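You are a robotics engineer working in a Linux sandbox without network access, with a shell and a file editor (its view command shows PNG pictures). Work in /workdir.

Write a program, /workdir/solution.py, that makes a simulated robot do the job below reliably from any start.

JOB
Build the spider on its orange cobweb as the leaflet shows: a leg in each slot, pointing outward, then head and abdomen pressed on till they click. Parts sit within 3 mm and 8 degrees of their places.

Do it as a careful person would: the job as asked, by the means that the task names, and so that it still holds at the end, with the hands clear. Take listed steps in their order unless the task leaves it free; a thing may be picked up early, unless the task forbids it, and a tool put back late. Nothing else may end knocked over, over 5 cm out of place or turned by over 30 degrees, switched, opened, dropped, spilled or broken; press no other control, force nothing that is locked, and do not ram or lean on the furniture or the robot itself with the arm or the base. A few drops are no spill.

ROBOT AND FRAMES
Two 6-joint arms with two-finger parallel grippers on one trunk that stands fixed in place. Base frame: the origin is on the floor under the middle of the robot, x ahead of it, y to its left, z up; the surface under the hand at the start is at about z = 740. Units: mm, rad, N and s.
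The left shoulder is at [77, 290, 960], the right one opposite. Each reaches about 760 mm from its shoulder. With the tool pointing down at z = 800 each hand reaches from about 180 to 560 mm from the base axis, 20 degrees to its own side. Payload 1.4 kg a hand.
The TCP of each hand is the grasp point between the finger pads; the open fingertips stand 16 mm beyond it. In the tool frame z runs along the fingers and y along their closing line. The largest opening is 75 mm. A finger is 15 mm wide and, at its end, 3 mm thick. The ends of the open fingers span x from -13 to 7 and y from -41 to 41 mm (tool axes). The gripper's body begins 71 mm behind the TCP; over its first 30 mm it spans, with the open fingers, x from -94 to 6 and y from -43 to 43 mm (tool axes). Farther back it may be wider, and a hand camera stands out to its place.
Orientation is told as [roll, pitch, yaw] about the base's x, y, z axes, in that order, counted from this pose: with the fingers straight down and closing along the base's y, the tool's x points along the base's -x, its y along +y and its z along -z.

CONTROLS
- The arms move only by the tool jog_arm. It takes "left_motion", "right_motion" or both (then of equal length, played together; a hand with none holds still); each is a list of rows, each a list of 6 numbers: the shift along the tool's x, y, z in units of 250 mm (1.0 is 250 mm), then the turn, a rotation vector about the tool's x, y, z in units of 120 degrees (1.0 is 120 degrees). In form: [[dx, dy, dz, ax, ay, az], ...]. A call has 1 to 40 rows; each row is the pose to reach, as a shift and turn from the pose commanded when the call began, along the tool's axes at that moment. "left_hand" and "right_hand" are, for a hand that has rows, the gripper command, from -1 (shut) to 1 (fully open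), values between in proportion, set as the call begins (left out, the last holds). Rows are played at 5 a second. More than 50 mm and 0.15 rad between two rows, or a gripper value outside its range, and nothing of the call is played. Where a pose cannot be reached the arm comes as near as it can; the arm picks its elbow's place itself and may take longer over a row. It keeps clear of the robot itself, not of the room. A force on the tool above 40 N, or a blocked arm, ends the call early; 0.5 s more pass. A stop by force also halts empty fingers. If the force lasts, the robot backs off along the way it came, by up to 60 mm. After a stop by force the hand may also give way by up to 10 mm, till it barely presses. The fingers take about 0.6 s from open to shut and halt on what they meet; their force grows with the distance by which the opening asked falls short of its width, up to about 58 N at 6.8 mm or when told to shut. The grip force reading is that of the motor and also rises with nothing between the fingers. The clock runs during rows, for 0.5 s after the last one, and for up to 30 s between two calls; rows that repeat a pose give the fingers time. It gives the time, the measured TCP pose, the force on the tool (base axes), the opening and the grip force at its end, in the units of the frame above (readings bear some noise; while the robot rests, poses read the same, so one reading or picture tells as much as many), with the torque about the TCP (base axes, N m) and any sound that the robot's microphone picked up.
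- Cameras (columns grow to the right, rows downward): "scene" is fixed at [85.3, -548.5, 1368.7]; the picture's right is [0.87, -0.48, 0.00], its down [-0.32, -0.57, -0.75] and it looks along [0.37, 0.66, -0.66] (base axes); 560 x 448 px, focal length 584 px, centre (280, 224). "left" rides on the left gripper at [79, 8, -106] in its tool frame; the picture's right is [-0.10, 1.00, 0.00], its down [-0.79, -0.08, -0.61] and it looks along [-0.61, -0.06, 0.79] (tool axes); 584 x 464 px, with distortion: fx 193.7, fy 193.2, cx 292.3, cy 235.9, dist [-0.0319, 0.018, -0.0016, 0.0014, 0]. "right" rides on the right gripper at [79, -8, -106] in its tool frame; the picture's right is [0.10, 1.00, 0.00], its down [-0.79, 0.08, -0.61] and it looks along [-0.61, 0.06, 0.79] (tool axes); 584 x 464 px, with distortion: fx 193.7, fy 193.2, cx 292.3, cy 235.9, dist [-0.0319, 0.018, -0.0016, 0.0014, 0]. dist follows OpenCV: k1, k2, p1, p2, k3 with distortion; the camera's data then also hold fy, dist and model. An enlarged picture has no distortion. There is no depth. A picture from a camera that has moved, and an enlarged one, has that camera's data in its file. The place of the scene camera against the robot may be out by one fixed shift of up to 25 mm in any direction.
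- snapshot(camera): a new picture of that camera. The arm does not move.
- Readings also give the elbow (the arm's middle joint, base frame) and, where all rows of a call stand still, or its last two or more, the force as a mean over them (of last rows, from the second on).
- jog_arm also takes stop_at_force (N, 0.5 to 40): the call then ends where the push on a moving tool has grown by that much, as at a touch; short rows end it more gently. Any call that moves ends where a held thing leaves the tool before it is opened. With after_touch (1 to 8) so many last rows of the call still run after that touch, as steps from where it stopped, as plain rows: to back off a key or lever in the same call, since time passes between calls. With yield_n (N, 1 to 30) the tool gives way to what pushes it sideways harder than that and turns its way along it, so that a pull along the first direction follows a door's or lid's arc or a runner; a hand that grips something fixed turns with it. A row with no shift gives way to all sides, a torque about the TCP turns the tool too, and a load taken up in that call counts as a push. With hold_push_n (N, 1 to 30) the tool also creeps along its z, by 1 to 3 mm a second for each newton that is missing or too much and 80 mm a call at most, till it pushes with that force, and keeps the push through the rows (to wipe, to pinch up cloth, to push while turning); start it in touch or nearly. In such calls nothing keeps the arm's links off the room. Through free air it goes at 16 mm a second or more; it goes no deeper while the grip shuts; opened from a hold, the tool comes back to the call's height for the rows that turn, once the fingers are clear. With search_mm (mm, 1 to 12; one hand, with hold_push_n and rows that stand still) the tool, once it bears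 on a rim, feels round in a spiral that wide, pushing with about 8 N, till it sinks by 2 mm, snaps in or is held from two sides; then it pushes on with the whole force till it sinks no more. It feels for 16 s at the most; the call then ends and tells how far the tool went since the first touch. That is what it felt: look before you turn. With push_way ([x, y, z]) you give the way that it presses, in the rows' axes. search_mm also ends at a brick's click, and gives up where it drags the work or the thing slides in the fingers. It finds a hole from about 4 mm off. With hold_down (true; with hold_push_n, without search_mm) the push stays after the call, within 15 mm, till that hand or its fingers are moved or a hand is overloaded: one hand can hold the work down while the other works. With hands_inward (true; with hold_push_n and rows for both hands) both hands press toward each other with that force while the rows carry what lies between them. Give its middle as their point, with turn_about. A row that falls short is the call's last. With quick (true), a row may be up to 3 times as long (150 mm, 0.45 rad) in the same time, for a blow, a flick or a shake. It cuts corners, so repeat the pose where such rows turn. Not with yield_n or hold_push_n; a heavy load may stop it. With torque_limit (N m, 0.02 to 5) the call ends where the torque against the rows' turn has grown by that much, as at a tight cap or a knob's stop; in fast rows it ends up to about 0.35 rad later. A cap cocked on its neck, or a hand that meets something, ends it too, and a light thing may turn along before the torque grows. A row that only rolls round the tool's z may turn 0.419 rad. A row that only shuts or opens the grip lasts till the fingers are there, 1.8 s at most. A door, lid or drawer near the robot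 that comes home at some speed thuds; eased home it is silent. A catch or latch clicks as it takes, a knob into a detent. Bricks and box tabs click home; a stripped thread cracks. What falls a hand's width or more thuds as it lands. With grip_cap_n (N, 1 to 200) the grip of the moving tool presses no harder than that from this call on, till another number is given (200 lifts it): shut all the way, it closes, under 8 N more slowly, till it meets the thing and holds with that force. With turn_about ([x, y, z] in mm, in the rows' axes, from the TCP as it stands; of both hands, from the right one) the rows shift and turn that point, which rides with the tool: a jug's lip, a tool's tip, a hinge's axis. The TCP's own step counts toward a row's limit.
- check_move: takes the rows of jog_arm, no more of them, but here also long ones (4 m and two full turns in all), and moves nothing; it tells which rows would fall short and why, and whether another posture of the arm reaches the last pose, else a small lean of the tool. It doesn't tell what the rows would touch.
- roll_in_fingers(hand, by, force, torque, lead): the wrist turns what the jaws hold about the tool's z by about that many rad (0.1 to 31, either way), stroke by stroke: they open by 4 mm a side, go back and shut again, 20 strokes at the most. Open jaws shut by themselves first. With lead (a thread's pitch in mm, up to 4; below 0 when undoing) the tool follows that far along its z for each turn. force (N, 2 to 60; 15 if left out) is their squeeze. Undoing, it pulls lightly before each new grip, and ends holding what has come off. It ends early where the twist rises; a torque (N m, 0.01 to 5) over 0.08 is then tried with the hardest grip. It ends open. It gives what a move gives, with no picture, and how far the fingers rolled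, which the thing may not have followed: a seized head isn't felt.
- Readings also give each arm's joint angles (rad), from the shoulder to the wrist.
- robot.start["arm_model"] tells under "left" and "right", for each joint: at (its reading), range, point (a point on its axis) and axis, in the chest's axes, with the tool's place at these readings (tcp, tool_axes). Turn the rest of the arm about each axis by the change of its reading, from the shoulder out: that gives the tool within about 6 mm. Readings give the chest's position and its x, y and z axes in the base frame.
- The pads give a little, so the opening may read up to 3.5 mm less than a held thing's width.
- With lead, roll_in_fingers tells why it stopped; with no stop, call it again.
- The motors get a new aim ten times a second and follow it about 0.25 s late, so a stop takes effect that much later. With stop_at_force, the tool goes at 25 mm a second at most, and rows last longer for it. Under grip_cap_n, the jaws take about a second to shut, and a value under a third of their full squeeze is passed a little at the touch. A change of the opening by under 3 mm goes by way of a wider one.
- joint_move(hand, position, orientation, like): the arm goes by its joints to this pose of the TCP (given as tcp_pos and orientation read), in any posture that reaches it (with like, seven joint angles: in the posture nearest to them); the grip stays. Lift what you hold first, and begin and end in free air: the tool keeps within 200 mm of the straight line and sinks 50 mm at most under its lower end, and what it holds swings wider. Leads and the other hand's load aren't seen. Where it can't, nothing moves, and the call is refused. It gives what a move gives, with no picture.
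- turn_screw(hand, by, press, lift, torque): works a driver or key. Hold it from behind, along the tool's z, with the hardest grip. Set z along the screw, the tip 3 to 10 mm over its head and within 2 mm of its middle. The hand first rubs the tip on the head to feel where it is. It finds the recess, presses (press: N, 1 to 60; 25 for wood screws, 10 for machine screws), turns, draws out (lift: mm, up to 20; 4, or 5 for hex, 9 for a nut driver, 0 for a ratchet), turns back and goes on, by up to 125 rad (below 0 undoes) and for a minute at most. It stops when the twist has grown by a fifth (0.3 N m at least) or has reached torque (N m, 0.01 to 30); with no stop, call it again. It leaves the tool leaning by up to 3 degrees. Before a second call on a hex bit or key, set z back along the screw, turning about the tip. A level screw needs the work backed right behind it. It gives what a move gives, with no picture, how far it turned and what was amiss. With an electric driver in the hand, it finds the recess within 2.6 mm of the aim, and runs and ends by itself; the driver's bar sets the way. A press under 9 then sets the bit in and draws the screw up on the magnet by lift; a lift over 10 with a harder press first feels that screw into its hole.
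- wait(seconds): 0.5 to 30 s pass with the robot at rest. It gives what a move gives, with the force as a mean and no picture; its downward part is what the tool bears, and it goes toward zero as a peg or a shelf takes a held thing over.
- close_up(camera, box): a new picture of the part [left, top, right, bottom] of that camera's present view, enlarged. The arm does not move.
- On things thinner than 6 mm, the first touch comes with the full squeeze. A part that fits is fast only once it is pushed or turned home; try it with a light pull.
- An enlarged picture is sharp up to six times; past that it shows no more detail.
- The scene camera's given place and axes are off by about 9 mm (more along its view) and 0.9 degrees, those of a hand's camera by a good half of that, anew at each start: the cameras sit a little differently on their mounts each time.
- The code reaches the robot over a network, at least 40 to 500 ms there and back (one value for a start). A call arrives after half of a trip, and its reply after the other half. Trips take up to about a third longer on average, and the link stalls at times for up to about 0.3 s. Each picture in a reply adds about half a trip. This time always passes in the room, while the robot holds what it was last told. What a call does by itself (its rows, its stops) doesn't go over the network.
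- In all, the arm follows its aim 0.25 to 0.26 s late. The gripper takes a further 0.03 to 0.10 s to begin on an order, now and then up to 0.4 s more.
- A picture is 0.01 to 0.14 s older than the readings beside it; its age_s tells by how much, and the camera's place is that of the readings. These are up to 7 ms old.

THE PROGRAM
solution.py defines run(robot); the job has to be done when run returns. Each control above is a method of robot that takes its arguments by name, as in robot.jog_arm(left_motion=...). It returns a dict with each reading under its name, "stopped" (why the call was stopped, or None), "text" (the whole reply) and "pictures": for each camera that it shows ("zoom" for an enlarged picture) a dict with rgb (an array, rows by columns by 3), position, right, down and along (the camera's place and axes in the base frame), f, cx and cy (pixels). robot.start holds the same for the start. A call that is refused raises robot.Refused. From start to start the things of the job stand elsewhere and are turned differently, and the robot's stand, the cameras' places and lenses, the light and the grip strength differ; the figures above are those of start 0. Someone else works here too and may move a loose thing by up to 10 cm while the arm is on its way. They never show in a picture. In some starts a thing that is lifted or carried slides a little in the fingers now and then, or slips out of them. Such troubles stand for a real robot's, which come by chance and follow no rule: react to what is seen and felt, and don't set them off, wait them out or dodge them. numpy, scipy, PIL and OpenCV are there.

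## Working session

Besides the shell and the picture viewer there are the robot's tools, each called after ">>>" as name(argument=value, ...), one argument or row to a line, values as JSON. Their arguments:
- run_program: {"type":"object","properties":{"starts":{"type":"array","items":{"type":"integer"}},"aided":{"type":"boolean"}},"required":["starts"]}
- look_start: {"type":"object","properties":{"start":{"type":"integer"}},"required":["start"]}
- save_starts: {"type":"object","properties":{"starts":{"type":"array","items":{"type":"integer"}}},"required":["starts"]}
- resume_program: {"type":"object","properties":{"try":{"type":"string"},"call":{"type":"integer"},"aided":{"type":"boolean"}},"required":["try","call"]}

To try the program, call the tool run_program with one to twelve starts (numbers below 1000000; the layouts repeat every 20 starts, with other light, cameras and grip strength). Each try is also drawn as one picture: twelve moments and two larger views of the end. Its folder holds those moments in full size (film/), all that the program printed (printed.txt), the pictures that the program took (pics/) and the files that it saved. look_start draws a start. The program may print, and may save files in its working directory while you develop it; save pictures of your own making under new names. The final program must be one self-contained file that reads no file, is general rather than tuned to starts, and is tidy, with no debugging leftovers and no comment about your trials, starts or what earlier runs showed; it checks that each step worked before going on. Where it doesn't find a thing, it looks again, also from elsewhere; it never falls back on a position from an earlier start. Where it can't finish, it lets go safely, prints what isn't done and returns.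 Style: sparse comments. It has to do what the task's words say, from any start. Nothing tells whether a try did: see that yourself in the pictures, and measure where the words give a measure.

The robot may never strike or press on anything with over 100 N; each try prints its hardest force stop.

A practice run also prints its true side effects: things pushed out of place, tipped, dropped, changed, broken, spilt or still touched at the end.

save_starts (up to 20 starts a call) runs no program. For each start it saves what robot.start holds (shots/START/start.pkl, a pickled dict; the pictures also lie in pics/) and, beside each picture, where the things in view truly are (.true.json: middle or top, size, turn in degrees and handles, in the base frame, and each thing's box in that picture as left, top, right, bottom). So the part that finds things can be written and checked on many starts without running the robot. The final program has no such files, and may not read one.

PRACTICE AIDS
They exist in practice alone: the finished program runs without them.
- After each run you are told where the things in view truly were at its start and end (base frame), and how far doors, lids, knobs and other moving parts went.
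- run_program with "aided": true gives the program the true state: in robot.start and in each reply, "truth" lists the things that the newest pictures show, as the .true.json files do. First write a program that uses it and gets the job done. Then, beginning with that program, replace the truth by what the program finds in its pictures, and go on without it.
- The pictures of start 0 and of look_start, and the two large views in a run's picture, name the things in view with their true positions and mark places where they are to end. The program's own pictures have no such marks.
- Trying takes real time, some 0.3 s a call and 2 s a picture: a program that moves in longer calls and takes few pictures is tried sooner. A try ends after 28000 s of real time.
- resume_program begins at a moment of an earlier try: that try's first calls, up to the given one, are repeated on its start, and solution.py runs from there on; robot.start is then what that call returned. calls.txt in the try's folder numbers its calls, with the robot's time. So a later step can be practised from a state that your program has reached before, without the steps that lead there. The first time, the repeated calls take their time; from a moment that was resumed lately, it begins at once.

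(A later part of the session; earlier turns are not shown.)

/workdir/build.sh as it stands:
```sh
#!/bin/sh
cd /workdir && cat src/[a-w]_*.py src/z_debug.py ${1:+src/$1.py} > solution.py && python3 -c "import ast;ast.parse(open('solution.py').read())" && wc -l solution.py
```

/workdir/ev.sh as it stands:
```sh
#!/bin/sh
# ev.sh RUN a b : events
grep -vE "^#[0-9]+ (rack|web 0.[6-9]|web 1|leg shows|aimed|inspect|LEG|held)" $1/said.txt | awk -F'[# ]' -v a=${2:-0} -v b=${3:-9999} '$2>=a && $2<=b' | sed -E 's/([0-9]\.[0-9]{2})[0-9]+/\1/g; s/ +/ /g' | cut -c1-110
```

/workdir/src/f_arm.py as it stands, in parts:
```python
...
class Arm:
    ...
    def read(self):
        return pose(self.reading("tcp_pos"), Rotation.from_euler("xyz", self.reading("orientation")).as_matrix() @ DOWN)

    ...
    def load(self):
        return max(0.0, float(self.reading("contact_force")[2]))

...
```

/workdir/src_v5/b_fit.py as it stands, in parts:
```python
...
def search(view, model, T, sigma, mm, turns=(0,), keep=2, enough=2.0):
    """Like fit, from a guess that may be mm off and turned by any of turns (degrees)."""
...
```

>>> run_program(
  starts=[52,58,60,63,65,67,55,57],
)

```text
start 52: the program ran to its end; ended at 871 s after 406 calls; force stops 0; side effects: none; picture: runs/030_start52/film.png
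truly, at the start (base frame, mm): cobweb stand middle [370.0, 23.0, 760.0], turned -91.0 degrees; spider leg middle [288.0, 204.0, 772.0], turned 90.0 degrees; spider leg middle [330.0, 204.0, 772.0], turned 90.0 degrees; spider leg middle [372.0, 204.0, 772.0], turned 90.0 degrees; spider leg middle [414.0, 204.0, 772.0], turned 90.0 degrees; spider leg middle [288.0, -140.0, 772.0], turned -90.0 degrees; spider leg middle [330.0, -140.0, 772.0], turned -90.0 degrees; spider leg middle [372.0, -140.0, 772.0], turned -90.0 degrees; spider leg middle [414.0, -140.0, 772.0], turned -90.0 degrees; spider head middle [481.0, 189.0, 753.0], turned -124.0 degrees; spider abdomen middle [498.0, -206.0, 761.0], turned -17.0 degrees; backbone middle [301.0, -288.0, 758.0], turned -70.0 degrees; leg bone middle [414.0, -281.0, 767.0], turned 180.0 degrees; ribcage middle [221.0, -308.0, 765.0], turned -98.0 degrees; leg bone middle [414.0, -319.0, 767.0], turned 180.0 degrees; grinning skull middle [302.0, -378.0, 773.0], turned -105.0 degrees
truly, at the end (base frame, mm): cobweb stand middle [371.0, 23.0, 760.0], turned -91.0 degrees; spider leg middle [410.0, -16.0, 776.0], turned -45.0 degrees; spider leg middle [383.0, -30.0, 776.0], turned -77.0 degrees; spider leg middle [353.0, -29.0, 776.0], turned -109.0 degrees; spider leg middle [328.0, -12.0, 776.0], turned -141.0 degrees; spider leg middle [386.0, 76.0, 776.0], turned 75.0 degrees; spider leg middle [411.0, 60.0, 776.0], turned 43.0 degrees; spider leg middle [330.0, 59.0, 776.0], turned 139.0 degrees; spider leg middle [355.0, 76.0, 776.0], turned 107.0 degrees; spider head middle [367.0, 24.0, 793.0], turned -92.0 degrees; spider abdomen middle [498.0, -206.0, 761.0], turned -17.0 degrees; grinning skull middle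 [302.0, -378.0, 773.0], turned -105.0 degrees; ribcage middle [221.0, -308.0, 765.0], turned -98.0 degrees; pelvis middle [216.0, -408.0, 753.0], turned -80.0 degrees; backbone middle [301.0, -288.0, 758.0], turned -70.0 degrees; leg bone middle [414.0, -319.0, 767.0], turned 180.0 degrees
let fall head
Setback: injected
Setback: could not find: head
Setback: could not find: head
Setback: could not find: head
Setback: could not find: head
Setback: could not find: head
['head', 'abdomen']
calls 406 pics 172 cpu 84

start 58: the program ran to its end; ended at 917 s after 429 calls; force stops 0; side effects: none; picture: runs/030_start58/film.png
truly, at the start (base frame, mm): cobweb stand middle [444.0, 23.0, 760.0], turned -101.0 degrees; spider leg middle [338.0, 204.0, 772.0], turned 90.0 degrees; spider leg middle [380.0, 204.0, 772.0], turned 90.0 degrees; spider leg middle [422.0, 204.0, 772.0], turned 90.0 degrees; spider leg middle [464.0, 204.0, 772.0], turned 90.0 degrees; spider leg middle [338.0, -140.0, 772.0], turned -90.0 degrees; spider leg middle [380.0, -140.0, 772.0], turned -90.0 degrees; spider leg middle [422.0, -140.0, 772.0], turned -90.0 degrees; spider leg middle [464.0, -140.0, 772.0], turned -90.0 degrees; spider head middle [257.0, -135.0, 753.0], turned 89.0 degrees; spider abdomen middle [276.0, -4.0, 761.0], turned -135.0 degrees; pelvis middle [266.0, -408.0, 753.0], turned -80.0 degrees; grinning skull middle [352.0, -378.0, 773.0], turned -105.0 degrees; ribcage middle [271.0, -308.0, 765.0], turned -98.0 degrees; graveyard plinth middle [401.0, -543.0, 771.0], turned -90.0 degrees; backbone middle [351.0, -288.0, 758.0], turned -70.0 degrees
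truly, at the end (base frame, mm): cobweb stand middle [441.0, 23.0, 760.0], turned -101.0 degrees; spider leg middle [435.0, 78.0, 776.0], turned 97.0 degrees; spider leg middle [416.0, -26.0, 776.0], turned -115.0 degrees; spider leg middle [393.0, -4.0, 776.0], turned -151.0 degrees; spider leg middle [487.0, 53.0, 776.0], turned 33.0 degrees; spider leg middle [445.0, -32.0, 776.0], turned -86.0 degrees; spider leg middle [465.0, 73.0, 776.0], turned 65.0 degrees; spider leg middle [473.0, -22.0, 776.0], turned -55.0 degrees; spider leg middle [407.0, 66.0, 776.0], turned 128.0 degrees; spider head middle [282.0, 84.0, 753.0], turned -161.0 degrees; spider abdomen middle [276.0, -4.0, 761.0], turned -135.0 degrees; ribcage middle [271.0, -308.0, 765.0], turned -98.0 degrees; pelvis middle [266.0, -408.0, 753.0], turned -80.0 degrees; grinning skull middle [352.0, -378.0, 773.0], turned -105.0 degrees; backbone middle [351.0, -288.0, 758.0], turned -70.0 degrees; leg bone middle [464.0, -319.0, 767.0], turned 180.0 degrees
let fall head
Setback: injected
Setback: the head is not where it was
Setback: the head is not where it was
Setback: the head is not where it was
Setback: the head stands otherwise than charted
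Setback: the head is not where it was
Setback: the head is not where it was
Setback: the head is not where it was
Setback: the head is not where it was
Setback: the head is not where it was
Setback: the head is not where it was
Setback: the head is not where it was
Setback: the head is not where it was
Setback: the head is not where it was
Setback: the head is not where it was
Setback: the right arm fell short: out of reach
Setback: the right arm fell short: out of reach
Setback: the head is not where it was
Setback: the head is not where it was
['head', 'abdomen']
calls 429 pics 162 cpu 83

start 60: the program ran to its end; ended at 1252 s after 566 calls; force stops 0; side effects: none; picture: runs/030_start60/film.png
truly, at the start (base frame, mm): cobweb stand middle [388.0, -3.0, 760.0], turned -93.0 degrees; spider leg middle [338.0, 154.0, 772.0], turned 90.0 degrees; spider leg middle [380.0, 154.0, 772.0], turned 90.0 degrees; spider leg middle [422.0, 154.0, 772.0], turned 90.0 degrees; spider leg middle [464.0, 154.0, 772.0], turned 90.0 degrees; spider leg middle [338.0, -190.0, 772.0], turned -90.0 degrees; spider leg middle [380.0, -190.0, 772.0], turned -90.0 degrees; spider leg middle [422.0, -190.0, 772.0], turned -90.0 degrees; spider leg middle [464.0, -190.0, 772.0], turned -90.0 degrees; spider head middle [263.0, 145.0, 753.0], turned 0.0 degrees; spider abdomen middle [223.0, -85.0, 761.0], turned 91.0 degrees; backbone middle [351.0, -338.0, 758.0], turned -70.0 degrees; ribcage middle [271.0, -358.0, 765.0], turned -98.0 degrees; leg bone middle [464.0, -331.0, 767.0], turned 180.0 degrees; leg bone middle [464.0, -369.0, 767.0], turned 180.0 degrees; grinning skull middle [352.0, -428.0, 773.0], turned -105.0 degrees
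truly, at the end (base frame, mm): cobweb stand middle [387.0, -3.0, 760.0], turned -94.0 degrees; spider leg middle [404.0, 49.0, 776.0], turned 72.0 degrees; spider leg middle [367.0, -54.0, 776.0], turned -112.0 degrees; spider leg middle [429.0, 32.0, 776.0], turned 40.0 degrees; spider leg middle [343.0, -36.0, 776.0], turned -144.0 degrees; spider leg middle [397.0, -57.0, 776.0], turned -80.0 degrees; spider leg middle [348.0, 35.0, 776.0], turned 136.0 degrees; spider leg middle [424.0, -44.0, 776.0], turned -48.0 degrees; spider leg middle [374.0, 50.0, 776.0], turned 104.0 degrees; spider head middle [288.0, 92.0, 753.0], turned -75.0 degrees; spider abdomen middle [223.0, -85.0, 761.0], turned 91.0 degrees; ribcage middle [271.0, -358.0, 765.0], turned -98.0 degrees; grinning skull middle [352.0, -428.0, 773.0], turned -105.0 degrees; pelvis middle [266.0, -458.0, 753.0], turned -80.0 degrees; backbone middle [351.0, -338.0, 758.0], turned -70.0 degrees; leg bone middle [464.0, -369.0, 767.0], turned 180.0 degrees
let fall head
Setback: injected
Setback: the head is not where it was
Setback: the head is not where it was
Setback: could not find: head
Setback: the head is not where it was
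Setback: the head is not where it was
Setback: the head is not where it was
Setback: could not find: head
Setback: the head is not where it was
Setback: could not find: head
['head', 'abdomen']
calls 566 pics 255 cpu 141

start 63: the program ran to its end; ended at 927 s after 425 calls; force stops 0; side effects: sp belly on the floor; picture: runs/030_start63/film.png
truly, at the start (base frame, mm): cobweb stand middle [519.0, -20.0, 760.0], turned 89.0 degrees; spider leg middle [388.0, 154.0, 772.0], turned 90.0 degrees; spider leg middle [430.0, 154.0, 772.0], turned 90.0 degrees; spider leg middle [472.0, 154.0, 772.0], turned 90.0 degrees; spider leg middle [514.0, 154.0, 772.0], turned 90.0 degrees; spider leg middle [388.0, -190.0, 772.0], turned -90.0 degrees; spider leg middle [430.0, -190.0, 772.0], turned -90.0 degrees; spider leg middle [472.0, -190.0, 772.0], turned -90.0 degrees; spider leg middle [514.0, -190.0, 772.0], turned -90.0 degrees; spider head middle [306.0, 127.0, 753.0], turned -130.0 degrees; spider abdomen middle [312.0, -52.0, 761.0], turned -46.0 degrees; backbone middle [401.0, -338.0, 758.0], turned -70.0 degrees; ribcage middle [321.0, -358.0, 765.0], turned -98.0 degrees; leg bone middle [514.0, -331.0, 767.0], turned 180.0 degrees; leg bone middle [514.0, -369.0, 767.0], turned 180.0 degrees; grinning skull middle [402.0, -428.0, 773.0], turned -105.0 degrees
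truly, at the end (base frame, mm): cobweb stand middle [486.0, -16.0, 760.0], turned 89.0 degrees; spider leg middle [474.0, 38.0, 776.0], turned 103.0 degrees; spider leg middle [528.0, 19.0, 776.0], turned 40.0 degrees; spider leg middle [503.0, 36.0, 776.0], turned 71.0 degrees; spider leg middle [445.0, -53.0, 776.0], turned -137.0 degrees; spider leg middle [471.0, -69.0, 776.0], turned -105.0 degrees; spider leg middle [501.0, -69.0, 776.0], turned -74.0 degrees; spider leg middle [527.0, -53.0, 776.0], turned -42.0 degrees; spider leg middle [448.0, 24.0, 776.0], turned 132.0 degrees; spider head middle [486.0, -16.0, 786.0], turned 87.0 degrees; spider abdomen middle [770.0, 1130.0, 21.0], turned 21.0 degrees; ribcage middle [321.0, -358.0, 765.0], turned -98.0 degrees; pelvis middle [316.0, -458.0, 753.0], turned -80.0 degrees; grinning skull middle [402.0, -428.0, 773.0], turned -105.0 degrees; backbone middle [401.0, -338.0, 758.0], turned -70.0 degrees; leg bone middle [514.0, -369.0, 767.0], turned 180.0 degrees
let fall head
Setback: injected
let fall abdomen
Setback: injected
Setback: could not find: abdomen
Setback: could not find: abdomen
Setback: could not find: abdomen
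Setback: could not find: abdomen
Setback: could not find: abdomen
['abdomen']
calls 425 pics 144 cpu 79

start 65: the program ran to its end; ended at 867 s after 396 calls; force stops 0; side effects: sp belly on the floor; picture: runs/030_start65/film.png
truly, at the start (base frame, mm): cobweb stand middle [423.0, 80.0, 760.0], turned 87.0 degrees; spider leg middle [388.0, 254.0, 772.0], turned 90.0 degrees; spider leg middle [430.0, 254.0, 772.0], turned 90.0 degrees; spider leg middle [472.0, 254.0, 772.0], turned 90.0 degrees; spider leg middle [514.0, 254.0, 772.0], turned 90.0 degrees; spider leg middle [388.0, -90.0, 772.0], turned -90.0 degrees; spider leg middle [430.0, -90.0, 772.0], turned -90.0 degrees; spider leg middle [472.0, -90.0, 772.0], turned -90.0 degrees; spider leg middle [514.0, -90.0, 772.0], turned -90.0 degrees; spider head middle [293.0, 250.0, 753.0], turned -29.0 degrees; spider abdomen middle [301.0, -103.0, 761.0], turned -32.0 degrees; ribcage middle [321.0, -258.0, 765.0], turned -98.0 degrees; backbone middle [401.0, -238.0, 758.0], turned -70.0 degrees; leg bone middle [514.0, -231.0, 767.0], turned 180.0 degrees; grinning skull middle [402.0, -328.0, 773.0], turned -105.0 degrees; leg bone middle [514.0, -269.0, 767.0], turned 180.0 degrees
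truly, at the end (base frame, mm): cobweb stand middle [339.0, 63.0, 760.0], turned 72.0 degrees; spider leg middle [342.0, 118.0, 776.0], turned 87.0 degrees; spider leg middle [390.0, 84.0, 776.0], turned 22.0 degrees; spider leg middle [290.0, 39.0, 776.0], turned -154.0 degrees; spider leg middle [339.0, 8.0, 776.0], turned -90.0 degrees; spider leg middle [310.0, 17.0, 776.0], turned -122.0 degrees; spider leg middle [371.0, 108.0, 776.0], turned 54.0 degrees; spider leg middle [368.0, 17.0, 776.0], turned -58.0 degrees; spider leg middle [313.0, 112.0, 776.0], turned 118.0 degrees; spider head middle [339.0, 63.0, 785.0], turned 72.0 degrees; pelvis middle [316.0, -358.0, 753.0], turned -80.0 degrees; ribcage middle [321.0, -258.0, 765.0], turned -98.0 degrees; grinning skull middle [402.0, -328.0, 773.0], turned -105.0 degrees; backbone middle [401.0, -238.0, 758.0], turned -70.0 degrees; graveyard plinth middle [451.0, -493.0, 771.0], turned -90.0 degrees; arm bone middle [515.0, -345.0, 768.0], turned 180.0 degrees
Setback: the head is not where it was
let fall head
Setback: injected
let fall abdomen
Setback: injected
Setback: could not find: abdomen
Setback: could not find: abdomen
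Setback: could not find: abdomen
Setback: could not find: abdomen
['abdomen']
calls 396 pics 131 cpu 79

start 67: the program ran to its end; ended at 931 s after 390 calls; force stops 0; side effects: none; picture: runs/030_start67/film.png
truly, at the start (base frame, mm): cobweb stand middle [525.0, -34.0, 760.0], turned 91.0 degrees; spider leg middle [438.0, 154.0, 772.0], turned 90.0 degrees; spider leg middle [480.0, 154.0, 772.0], turned 90.0 degrees; spider leg middle [522.0, 154.0, 772.0], turned 90.0 degrees; spider leg middle [564.0, 154.0, 772.0], turned 90.0 degrees; spider leg middle [438.0, -190.0, 772.0], turned -90.0 degrees; spider leg middle [480.0, -190.0, 772.0], turned -90.0 degrees; spider leg middle [522.0, -190.0, 772.0], turned -90.0 degrees; spider leg middle [564.0, -190.0, 772.0], turned -90.0 degrees; spider head middle [315.0, 35.0, 753.0], turned 124.0 degrees; spider abdomen middle [329.0, -79.0, 761.0], turned -38.0 degrees; ribcage middle [371.0, -358.0, 765.0], turned -98.0 degrees; backbone middle [451.0, -338.0, 758.0], turned -70.0 degrees; grinning skull middle [452.0, -428.0, 773.0], turned -105.0 degrees; leg bone middle [564.0, -331.0, 767.0], turned 180.0 degrees; pelvis middle [366.0, -458.0, 753.0], turned -80.0 degrees
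truly, at the end (base frame, mm): cobweb stand middle [457.0, -6.0, 760.0], turned 91.0 degrees; spider leg middle [472.0, 47.0, 776.0], turned 73.0 degrees; spider leg middle [497.0, 31.0, 776.0], turned 42.0 degrees; spider leg middle [444.0, -60.0, 776.0], turned -103.0 degrees; spider leg middle [418.0, -45.0, 776.0], turned -135.0 degrees; spider leg middle [475.0, -58.0, 776.0], turned -70.0 degrees; spider leg middle [442.0, 47.0, 776.0], turned 106.0 degrees; spider leg middle [499.0, -40.0, 776.0], turned -39.0 degrees; spider leg middle [417.0, 31.0, 776.0], turned 137.0 degrees; spider head middle [453.0, -2.0, 792.0], turned 93.0 degrees; spider abdomen middle [329.0, -79.0, 761.0], turned -38.0 degrees; ribcage middle [371.0, -358.0, 765.0], turned -98.0 degrees; pelvis middle [366.0, -458.0, 753.0], turned -80.0 degrees; grinning skull middle [452.0, -428.0, 773.0], turned -105.0 degrees; backbone middle [451.0, -338.0, 758.0], turned -70.0 degrees; leg bone middle [564.0, -369.0, 767.0], turned 180.0 degrees
let fall head
Setback: injected
Setback: could not find: head
Setback: could not find: head
Setback: could not find: head
Setback: could not find: head
Setback: could not find: head
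['head', 'abdomen']
calls 390 pics 134 cpu 78

start 55: the program ran to its end; ended at 563 s after 287 calls; force stops 0; side effects: none; picture: runs/030_start55/film.png
truly, at the start (base frame, mm): cobweb stand middle [476.0, -7.0, 760.0], turned -87.0 degrees; spider leg middle [438.0, 154.0, 772.0], turned 90.0 degrees; spider leg middle [480.0, 154.0, 772.0], turned 90.0 degrees; spider leg middle [522.0, 154.0, 772.0], turned 90.0 degrees; spider leg middle [564.0, 154.0, 772.0], turned 90.0 degrees; spider leg middle [438.0, -190.0, 772.0], turned -90.0 degrees; spider leg middle [480.0, -190.0, 772.0], turned -90.0 degrees; spider leg middle [522.0, -190.0, 772.0], turned -90.0 degrees; spider leg middle [564.0, -190.0, 772.0], turned -90.0 degrees; spider head middle [291.0, 86.0, 753.0], turned 9.0 degrees; spider abdomen middle [318.0, -40.0, 761.0], turned 169.0 degrees; pelvis middle [366.0, -458.0, 753.0], turned -80.0 degrees; ribcage middle [371.0, -358.0, 765.0], turned -98.0 degrees; grinning skull middle [452.0, -428.0, 773.0], turned -105.0 degrees; backbone middle [451.0, -338.0, 758.0], turned -70.0 degrees; graveyard plinth middle [501.0, -593.0, 771.0], turned -90.0 degrees
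truly, at the end (base frame, mm): cobweb stand middle [448.0, -10.0, 760.0], turned -87.0 degrees; spider leg middle [486.0, 30.0, 776.0], turned 47.0 degrees; spider leg middle [408.0, -48.0, 776.0], turned -137.0 degrees; spider leg middle [434.0, -63.0, 776.0], turned -105.0 degrees; spider leg middle [459.0, 43.0, 776.0], turned 79.0 degrees; spider leg middle [405.0, 23.0, 776.0], turned 143.0 degrees; spider leg middle [429.0, 41.0, 776.0], turned 111.0 degrees; spider leg middle [490.0, -46.0, 776.0], turned -41.0 degrees; spider leg middle [464.0, -63.0, 776.0], turned -74.0 degrees; spider head middle [449.0, -10.0, 785.0], turned -88.0 degrees; spider abdomen middle [515.0, -7.0, 777.0], turned -87.0 degrees; ribcage middle [371.0, -358.0, 765.0], turned -98.0 degrees; pelvis middle [366.0, -458.0, 753.0], turned -80.0 degrees; grinning skull middle [452.0, -428.0, 773.0], turned -105.0 degrees; backbone middle [451.0, -338.0, 758.0], turned -70.0 degrees; leg bone middle [564.0, -369.0, 767.0], turned 180.0 degrees
let fall abdomen
Setback: injected
Setback: the right arm fell short: out of reach
Setback: the right arm fell short: out of reach
let fall head
Setback: injected
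[]
calls 287 pics 90 cpu 38

start 57: the program ran to its end; ended at 1108 s after 527 calls; force stops 0; side effects: none; picture: runs/030_start57/film.png
truly, at the start (base frame, mm): cobweb stand middle [388.0, 0.0, 760.0], turned -90.0 degrees; spider leg middle [338.0, 154.0, 772.0], turned 90.0 degrees; spider leg middle [380.0, 154.0, 772.0], turned 90.0 degrees; spider leg middle [422.0, 154.0, 772.0], turned 90.0 degrees; spider leg middle [464.0, 154.0, 772.0], turned 90.0 degrees; spider leg middle [338.0, -190.0, 772.0], turned -90.0 degrees; spider leg middle [380.0, -190.0, 772.0], turned -90.0 degrees; spider leg middle [422.0, -190.0, 772.0], turned -90.0 degrees; spider leg middle [464.0, -190.0, 772.0], turned -90.0 degrees; spider head middle [232.0, 93.0, 753.0], turned -40.0 degrees; spider abdomen middle [525.0, -197.0, 761.0], turned 156.0 degrees; backbone middle [351.0, -338.0, 758.0], turned -70.0 degrees; ribcage middle [271.0, -358.0, 765.0], turned -98.0 degrees; leg bone middle [464.0, -331.0, 767.0], turned 180.0 degrees; leg bone middle [464.0, -369.0, 767.0], turned 180.0 degrees; grinning skull middle [352.0, -428.0, 773.0], turned -105.0 degrees
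truly, at the end (base frame, mm): cobweb stand middle [387.0, -1.0, 760.0], turned -89.0 degrees; spider leg middle [400.0, 53.0, 776.0], turned 76.0 degrees; spider leg middle [371.0, -53.0, 776.0], turned -107.0 degrees; spider leg middle [346.0, -37.0, 776.0], turned -138.0 degrees; spider leg middle [425.0, 38.0, 776.0], turned 46.0 degrees; spider leg middle [401.0, -54.0, 776.0], turned -75.0 degrees; spider leg middle [344.0, 33.0, 776.0], turned 143.0 degrees; spider leg middle [370.0, 51.0, 776.0], turned 109.0 degrees; spider leg middle [427.0, -38.0, 776.0], turned -43.0 degrees; spider head middle [387.0, -1.0, 785.0], turned -89.0 degrees; spider abdomen middle [265.0, -116.0, 761.0], turned 13.0 degrees; ribcage middle [271.0, -358.0, 765.0], turned -98.0 degrees; grinning skull middle [352.0, -428.0, 773.0], turned -105.0 degrees; pelvis middle [266.0, -458.0, 753.0], turned -80.0 degrees; backbone middle [351.0, -338.0, 758.0], turned -70.0 degrees; leg bone middle [464.0, -369.0, 767.0], turned 180.0 degrees
let fall head
Setback: injected
let fall abdomen
Setback: injected
Setback: the abdomen stands otherwise than charted
Setback: the abdomen stands otherwise than charted
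Setback: the abdomen stands otherwise than charted
Setback: the abdomen stands otherwise than charted
Setback: the grip on the abdomen reads 46 mm
Setback: the abdomen stands otherwise than charted
Setback: the abdomen would not go in
Setback: the abdomen would not go in
Setback: the abdomen is not where it was
Setback: the abdomen is not where it was
Setback: the abdomen is not where it was
Setback: the abdomen is not where it was
Setback: the abdomen is not where it was
Setback: the abdomen is not where it was
Setback: the abdomen is not where it was
Setback: the abdomen is not where it was
Setback: the abdomen is not where it was
['abdomen']
calls 527 pics 167 cpu 70
```

```bash
cd /workdir && for s in 58 60 57; do grep -E "LET FALL" runs/030_start$s/said.txt; done; ./ev.sh runs/030_start58 200 275 | head -40; for s in 52 63 65 67 55; do grep -E "LET FALL" runs/030_start$s/said.txt; done; cat mont.py | head -20
```

```text
#202 LET FALL head (327.1 -71.9 117.3 y155.5 t4.6)
#255 LET FALL head (293.3 104.1 117.5 y-24.8 t4.4)
#202 LET FALL head (254.4 -115.8 118.2 y-78.5 t0.9)
#241 LET FALL abdomen (451.8 -178.1 111.6 y161.0 t0.5)
#201 in hand 0.70 97 [1.52 0.23 0.9 0.53 0.07 0.27] 45.8
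#202 LET FALL head (327.1 -71.9 117.3 y155.5 t4.6)
#204 TROUBLE injected 
#204 DROPPED head
#214 CARRY head right (370.5 -66.6 0.0 y-9.0 t0.0) (277.1 104.8 0.0 y51.0 t0.0) 20
#217 head 0.38 41 [ -2.33 10.67 -0.6 -1. -0.3 150.36]
#217 TROUBLE the head is not where it was 
#227 CARRY head right (370.8 -66.9 0.0 y-11.0 t0.0) (277.1 104.8 0.0 y-11.0 t0.0) 10
#230 head 0.35 46 [ -4.77 6.8 -0.18 1.3 0.23 -177.4 ]
#230 TROUBLE the head is not where it was 
#240 CARRY head left (370.5 -66.5 0.0 y3.6 t0.0) (277.1 104.9 0.0 y-16.4 t0.0) 30
#244 head 0.21 23 [-10.57 -10.07 -1.51 0.06 -0.64 -1.27]
#244 TROUBLE the head is not where it was 
#252 CARRY head right (370.5 -66.4 0.0 y6.4 t0.0) (277.1 104.8 0.0 y66.4 t0.0) 30
#255 head 0.41 37 [ 3.74 13.55 -0.22 -0.83 0.35 149.11]
#255 TROUBLE the head stands otherwise than charted 
#256 CARRY head right (372.7 -52.5 0.0 y155.5 t0.0) (277.1 104.9 0.0 y-144.5 t0.0) 30
#259 head 0.52 46 [-3.82 1.4 0.43 -0.17 0.1 -7.36]
#263 in hand 0.45 31 [-2.25 -1.07 4.16 -1.4 0.38 0.55] 43.7
#266 set down (277.7 104.8 5.4 y-144.9 t0.2) 6.1 43.3
#270 head 0.42 37 [ 1.99 -1.91 1.2 -0.24 -0.72 -3.01]
#270 PART head left 0.74 30
#274 head 0.28 25 [14.52 12.2 0.93 -0.69 -0.06 94.64]
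#274 TROUBLE the head is not where it was 
#203 LET FALL head (373.1 12.6 110.5 y-93.1 t0.2)
#222 LET FALL head (397.3 43.7 121.3 y147.6 t12.8)
#261 LET FALL abdomen (334.2 -32.4 111.0 y-5.6 t15.5)
#226 LET FALL head (295.0 298.8 45.6 y-25.9 t0.8)
#265 LET FALL abdomen (292.9 1.1 113.8 y26.8 t3.4)
#226 LET FALL head (460.1 -6.7 100.6 y91.2 t2.5)
#34 LET FALL abdomen (331.9 -147.8 10.5 y170.8 t0.0)
#233 LET FALL head (285.4 93.7 93.5 y9.4 t1.5)
import sys,cv2,numpy as np
out=sys.argv[1]; n=int(sys.argv[2]); fs=sys.argv[3:]
import os
sc=float(os.environ.get('SC',1))
ims=[cv2.imread(f) for f in fs]
H=max(i.shape[0] for i in ims);W=max(i.shape[1] for i in ims)
o=[]
for f,i in zip(fs,ims):
    c=np.zeros((H,W,3),np.uint8);c[:i.shape[0],:i.shape[1]]=i
    if sc!=1:c=cv2.resize(c,None,fx=sc,fy=sc,interpolation=cv2.INTER_AREA if sc<1 else cv2.INTER_CUBIC)
    cv2.putText(c,os.path.basename(f)[:-4],(3,14),0,0.5,(0,255,255),1);o.append(c)
while len(o)%n:o.append(0*o[0])
cv2.imwrite(out,np.vstack([np.hstack(o[i:i+n]) for i in range(0,len(o),n)]))
```

```bash
cd /workdir && SC=0.7 python3 mont.py m1.png 3 $(python3 replay.py pic runs/030_start58 214 217 270) $(python3 replay.py pic runs/030_start60 270) $(python3 replay.py pic runs/030_start57 255 500); ./ev.sh runs/030_start57 244 262
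```

```text
#253 PART abdomen right 0.95 15
#256 abdomen 0.44 79 [ -4.13 2.43 -4.51 -0.59 2.4 167.11]
#256 TROUBLE the abdomen stands otherwise than charted 
#257 CARRY abdomen right (342.2 -259.5 0.0 y155.0 t0.0) (255.1 -113.8 0.0 y175.0 t0.0) 5
#260 abdomen 0.42 74 [ -0.73 1.41 -4.2 0.1 3.47 -178.75]
#260 TROUBLE the abdomen stands otherwise than charted 
#261 PART abdomen right 0.95 10
```

View /workdir/m1.png

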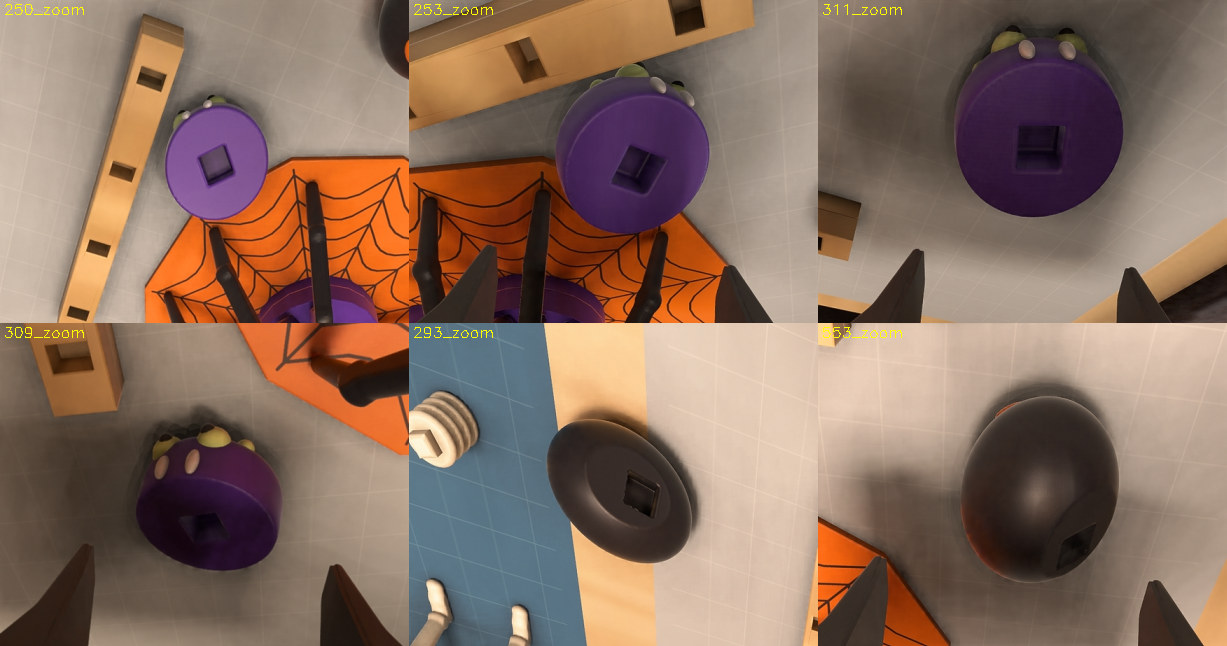

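```bash
cd /workdir && for f in $(grep -lE "lost what|DROPPED|slid" runs/*/said.txt); do if ! grep -q "LET FALL" $f; then echo $f; grep -E "lost what|DROPPED|slid" $f | cut -c1-100 | head -4; fi; done; grep -l -i -E "slip|thud" runs/*/calls.txt 2>/dev/null | head -20; ls runs | cut -c1-3 | uniq -c | tr '\n' ' '
```

```text
runs/016_start30/said.txt
#93 DROPPED leg
runs/027_start43/said.txt
#95 TROUBLE the leg has slid in the fingers
#124 TROUBLE the leg has slid in the fingers
#160 TROUBLE the leg has slid in the fingers
      1 002       3 003       1 004       1 005       1 006       3 007       2 008       1 009       2 010       2 011       3 012       4 013       1 014       4 015      12 016       1 017       6 018       6 019       8 020       2 021       4 022       6 023       2 024       3 025       6 026      10 027      10 028      12 029       8 030 
```

```bash
cd /workdir && cat > w20.py <<'EOF'
import pickle,glob,re
from collections import Counter
C=Counter()
for f in sorted(glob.glob('runs/*/log.pkl')):
    d=f[:-8]
    try: said=open(d+'/said.txt').read()
    except: said=''
    if 'LET FALL' in said: continue
    st,log=pickle.load(open(f,'rb'))
    for k,(c,a,o) in enumerate(log):
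        if isinstance(o,str): continue
        h=o.get('heard');s=o.get('stopped')
        if (h and not re.search('snap|click',str(h))) or (s and 'asked' not in s):
            hand='left' if 'left_motion' in a else 'right'
            print(d[5:],k+1,str(h)[:60],str(s)[:110],o.get(hand+'_tcp_pos'),len(a.get(hand+'_motion',[])))
EOF
python3 w20.py; ./ev.sh runs/016_start30 80 110
```

```text
#80 DOWN [-0.83 -0.24 0.07 -0.24 0.18 -0.16] [-1.7 -0.9 6.2] False
#84 web 0.52 190 [ 0.81 0.51 -0.04 -0.64 -0.71 0.28]
#84 CHECK 0.64 [ 0.95 -0.05 -7.07 -1.14 0.47 0.26]
#93 TROUBLE the left arm was stopped: stopped in row 29 (left hand): the held thing left the tool; the command
#93 DROPPED leg
#106 in hand 1.00 41 [ 0.79 -0.2 -0.38 -0.29 2.67 -0.63] 7.0
#108 in hand 1.00 41 [ 0.89 -0.2 -0.53 -0.24 2.56 -0.8 ] 7.0
#110 in hand 0.64 25 [ 0.15 -0.09 -0.82 -0.03 0.42 -0.45] 7.0Traceback (most recent call last):
  File "/workdir/w20.py", line 10, in <module>
    for k,(c,a,o) in enumerate(log):
          ^^^^^^^
ValueError: too many values to unpack (expected 3)
```

```bash
cd /workdir && sed -i 's/for k,(c,a,o) in enumerate(log):/for k,(c,a,o,*_) in enumerate(log):/; s/if isinstance(o,str): continue/if not isinstance(o,dict): continue/' w20.py && python3 w20.py
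```

```text
011_start12 32 None stopped in row 3 (right hand): it sank and bears again, or is held from two sides; the commanded pose is now t [339.3, 56.0, 792.8] 3
011_start12 51 None stopped in row 3 (right hand): it sank and bears again, or is held from two sides; the commanded pose is now t [355.5, 64.7, 793.5] 3
012_start3 38 None stopped in row 15 (right hand): the force on the tool passed its limit at 40 N (the readings are from after th [459.0, 66.6, 867.1] 31
016_start30 93 None stopped in row 29 (left hand): the held thing left the tool; the commanded pose is now the measured one [475.3, 26.5, 885.2] 40
016_start34 30 None stopped in row 9 (left hand): the held thing left the tool; the commanded pose is now the measured one [479.0, 37.7, 794.8] 17
019_start0 111 thud None [400.8, -23.3, 882.1] 4
019_start0 136 thud None [395.3, 30.5, 865.4] 4
019_start12 103 thud None [337.4, -44.4, 882.7] 4
019_start12 174 thud None [436.4, 117.5, 884.0] 4
019_start3 131 thud, thud, thud None [507.9, 7.0, 903.1] 7
019_start3 144 thud, thud None [486.5, 31.5, 854.2] 4
019_start3 145 thud None [486.6, 32.3, 894.5] 7
019_start6 129 thud None [476.7, 41.7, 880.1] 4
019_start6 141 thud None [436.1, 92.2, 881.2] 4
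019_start6 199 thud None [404.6, 114.9, 876.8] 4
019_start8 115 thud None [470.9, 57.6, 866.4] 4
019_start8 127 thud None [472.1, 99.0, 879.6] 4
019_start8 164 thud None [464.5, -4.3, 870.1] 4
019_start8 186 thud None [388.1, -109.9, 882.3] 4
019_start8 197 thud, thud, thud None [373.4, 133.8, 882.0] 4
020_start1 234 thud None [317.9, -8.2, 882.5] 4
020_start10 139 None stopped in row 6 (left hand): the force on the tool passed its limit at 40 N (the readings are from after the  [499.8, -13.6, 813.0] 8
020_start10 226 thud None [380.0, -42.0, 888.1] 4
020_start13 210 thud None [459.2, -86.1, 879.6] 4
020_start5 171 thud None [330.2, 99.4, 875.8] 4
020_start7 208 thud None [374.0, -26.2, 879.2] 4
025_start10 157 None stopped in row 4 (left hand): the force on the tool passed its limit at 40 N (the readings are from after the  [501.5, -15.4, 812.3] 4
```

```bash
cd /workdir && ./ev.sh runs/016_start34 20 45 | head; ./build.sh x4
```

```text
#23 web(498.4 49.1 0.0 y-89.5 t0.0) rack0(499.2 172.1 0.0 y89.6 t0.0) rack1(497.3 -110.9 0.0 y-90.4 t0.0) head
#23 CARRY web left (498.4 49.1 0.0 y-89.5 t0.0) (438.4 29.1 0.0 y0.5 t0.0) 0
#30 TROUBLE the left arm was stopped: stopped in row 9 (left hand): the held thing left the tool; the commande
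#34 CARRY web left (498.4 49.1 0.0 y-89.5 t0.0) (438.4 29.1 0.0 y0.5 t0.0) 0
#42 set down (438.1 29.1 -0.1 y0.1 t0.2) 5.7 32.9
2104 solution.py
```

>>> run_program(
  starts=[30,34,69,70,71,72,73,74,75,76,77,78],
)

```text
start 30: the simulator could not run this start; take another

start 34: the simulator could not run this start; take another

start 69: the simulator could not run this start; take another

start 70: the simulator could not run this start; take another

start 71: the simulator could not run this start; take another

start 72: the simulator could not run this start; take another

start 73: the simulator could not run this start; take another

start 74: the simulator could not run this start; take another

start 75: the simulator could not run this start; take another

start 76: the simulator could not run this start; take another

start 77: the simulator could not run this start; take another

start 78: the simulator could not run this start; take another
```

```bash
cd /workdir && df -h . /tmp | cat; du -sh runs shots 2>/dev/null; ls runs | tail -n 3; ls -la solution.py; free -m; ps aux --sort=-%cpu | head -5 | cut -c1-150
```

```text
Filesystem      Size  Used Avail Use% Mounted on
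/dev/vda        252G  6.5G   75G   8% /
/dev/vda        252G  6.5G   75G   8% /
4.3G	runs
68M	shots
030_start63
030_start65
030_start67
-rw-r--r-- 1 agent agent 93215 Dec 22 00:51 solution.py
               total        used        free      shared  buff/cache   available
Mem:            3987         375        3411          13         446        3612
Swap:              0           0           0
USER       PID %CPU %MEM    VSZ   RSS TTY      STAT START   TIME COMMAND
root      5694  1.0  0.0      0     0 ?        I    Dec21   1:29 [kdamond.0]
root         1  0.7  0.3  69544 14504 ?        S<Ll Dec21   3:36 /process_api --firecracker-init --addr 0.0.0.0:2024 --max-ws-buffer-size 32768 --bloc
root      7163  0.1  0.0      0     0 ?        I    Dec21   0:04 [kworker/0:0-cgroup_free]
```

>>> run_program(
  starts=[30,34],
)

```text
start 30: the program ran to its end; ended at 620 s after 268 calls; force stops 0; side effects: none; picture: runs/032_start30/film.png
truly, at the start (base frame, mm): cobweb stand middle [527.0, -19.0, 760.0], turned 13.0 degrees; spider leg middle [438.0, 154.0, 772.0], turned 90.0 degrees; spider leg middle [480.0, 154.0, 772.0], turned 90.0 degrees; spider leg middle [522.0, 154.0, 772.0], turned 90.0 degrees; spider leg middle [564.0, 154.0, 772.0], turned 90.0 degrees; spider leg middle [438.0, -190.0, 772.0], turned -90.0 degrees; spider leg middle [480.0, -190.0, 772.0], turned -90.0 degrees; spider leg middle [522.0, -190.0, 772.0], turned -90.0 degrees; spider leg middle [564.0, -190.0, 772.0], turned -90.0 degrees; spider head middle [350.0, -29.0, 753.0], turned -42.0 degrees; spider abdomen middle [348.0, -205.0, 761.0], turned 21.0 degrees; ribcage middle [371.0, -358.0, 765.0], turned -98.0 degrees; backbone middle [451.0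, -338.0, 758.0], turned -70.0 degrees; grinning skull middle [452.0, -428.0, 773.0], turned -105.0 degrees; pelvis middle [366.0, -458.0, 753.0], turned -80.0 degrees; leg bone middle [564.0, -331.0, 767.0], turned 180.0 degrees
truly, at the end (base frame, mm): cobweb stand middle [486.0, -8.0, 760.0], turned 73.0 degrees; spider leg middle [489.0, 47.0, 776.0], turned 87.0 degrees; spider leg middle [517.0, 37.0, 776.0], turned 56.0 degrees; spider leg middle [457.0, -55.0, 776.0], turned -121.0 degrees; spider leg middle [437.0, -33.0, 776.0], turned -153.0 degrees; spider leg middle [516.0, -54.0, 776.0], turned -57.0 degrees; spider leg middle [536.0, 13.0, 776.0], turned 23.0 degrees; spider leg middle [459.0, 40.0, 776.0], turned 119.0 degrees; spider leg middle [486.0, -63.0, 776.0], turned -90.0 degrees; spider head middle [486.0, -8.0, 785.0], turned 73.0 degrees; spider abdomen middle [422.0, 12.0, 777.0], turned 72.0 degrees; ribcage middle [371.0, -358.0, 765.0], turned -98.0 degrees; pelvis middle [366.0, -458.0, 753.0], turned -80.0 degrees; grinning skull middle [452.0, -428.0, 773.0], turned -105.0 degrees; backbone middle [451.0, -338.0, 758.0], turned -70.0 degrees; leg bone middle [564.0, -369.0, 767.0], turned 180.0 degrees
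Setback: the head is not where it was
Setback: the abdomen is not where it was
[]
calls 268 pics 89 cpu 40

start 34: the program ran to its end; ended at 496 s after 262 calls; force stops 0; side effects: none; picture: runs/032_start34/film.png
truly, at the start (base frame, mm): cobweb stand middle [501.0, 50.0, 760.0], turned -89.0 degrees; spider leg middle [438.0, 204.0, 772.0], turned 90.0 degrees; spider leg middle [480.0, 204.0, 772.0], turned 90.0 degrees; spider leg middle [522.0, 204.0, 772.0], turned 90.0 degrees; spider leg middle [564.0, 204.0, 772.0], turned 90.0 degrees; spider leg middle [438.0, -140.0, 772.0], turned -90.0 degrees; spider leg middle [480.0, -140.0, 772.0], turned -90.0 degrees; spider leg middle [522.0, -140.0, 772.0], turned -90.0 degrees; spider leg middle [564.0, -140.0, 772.0], turned -90.0 degrees; spider head middle [363.0, 136.0, 753.0], turned -90.0 degrees; spider abdomen middle [319.0, -60.0, 761.0], turned -101.0 degrees; pelvis middle [366.0, -408.0, 753.0], turned -80.0 degrees; ribcage middle [371.0, -308.0, 765.0], turned -98.0 degrees; grinning skull middle [452.0, -378.0, 773.0], turned -105.0 degrees; backbone middle [451.0, -288.0, 758.0], turned -70.0 degrees; graveyard plinth middle [501.0, -543.0, 771.0], turned -90.0 degrees
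truly, at the end (base frame, mm): cobweb stand middle [448.0, 29.0, 760.0], turned 0.0 degrees; spider leg middle [486.0, 68.0, 776.0], turned 46.0 degrees; spider leg middle [395.0, 12.0, 776.0], turned -163.0 degrees; spider leg middle [501.0, 42.0, 776.0], turned 14.0 degrees; spider leg middle [412.0, -13.0, 776.0], turned -130.0 degrees; spider leg middle [500.0, 12.0, 776.0], turned -18.0 degrees; spider leg middle [410.0, 68.0, 776.0], turned 133.0 degrees; spider leg middle [483.0, -14.0, 776.0], turned -50.0 degrees; spider leg middle [395.0, 42.0, 776.0], turned 166.0 degrees; spider head middle [448.0, 29.0, 785.0], turned -1.0 degrees; spider abdomen middle [448.0, 96.0, 777.0], turned 0.0 degrees; pelvis middle [366.0, -408.0, 753.0], turned -80.0 degrees; ribcage middle [371.0, -308.0, 765.0], turned -98.0 degrees; grinning skull middle [452.0, -378.0, 773.0], turned -105.0 degrees; backbone middle [451.0, -288.0, 758.0], turned -70.0 degrees; graveyard plinth middle [501.0, -543.0, 771.0], turned -90.0 degrees
[]
calls 262 pics 84 cpu 37
```

```bash
cd /workdir && cat > w21.py <<'EOF'
import pickle,glob,re
n=0;lifts=0
for f in sorted(glob.glob('runs/*/log.pkl')):
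    d=f[:-8]
    st,log=pickle.load(open(f,'rb'));n+=len(log)>150
    try: said=open(d+'/said.txt').read()
    except: said=''
    lifts+=len(re.findall(r' held ',said))
    inj=[int(m) for m in re.findall(r'#(\d+) LET FALL',said)]
    for k,(c,a,o,*_) in enumerate(log):
        if isinstance(o,dict) and 'left the tool' in str(o.get('stopped')) and not any(0<=k+1-i<4 for i in inj):
            hand='left' if 'left_motion' in a else 'right'
            print(d,k+1,o['stopped'][:60],[(log[j][2][hand+'_width'],log[j][2][hand+'_gripper_force']) for j in (k-2,k-1,k)],{x:y for x,y in a.items() if 'motion' not in x})
    for m in re.findall(r'#(\d+) DROPPED (\w+)',said):
        if not any(0<=int(m[0])-i<8 for i in inj): print('  dropped',d,m)
print(n,lifts)
EOF
python3 w21.py
```

```text
Traceback (most recent call last):
  File "/workdir/w21.py", line 13, in <module>
    print(d,k+1,o['stopped'][:60],[(log[j][2][hand+'_width'],log[j][2][hand+'_gripper_force']) for j in (k-2,k-1,k)],{x:y for x,y in a.items() if 'motion' not in x})
                                    ~~~~~~~~~^^^^^^^^^^^^^^^
KeyError: 'left_width'
```

```bash
cd /workdir && sed -i "s/log\[j\]\[2\]\[hand+'_width'\],log\[j\]\[2\]\[hand+'_gripper_force'\]/log[j][2].get(hand+'_width'),log[j][2].get(hand+'_gripper_force')/" w21.py && python3 w21.py
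```

```text
runs/016_start30 93 stopped in row 29 (left hand): the held thing left the tool; [(None, None), (6.9, 53.8), (0.0, 41.4)] {}
  dropped runs/016_start30 ('93', 'leg')
runs/016_start34 30 stopped in row 9 (left hand): the held thing left the tool;  [(32.7, 50.0), (None, None), (15.6, 50.0)] {}
101 1073
```

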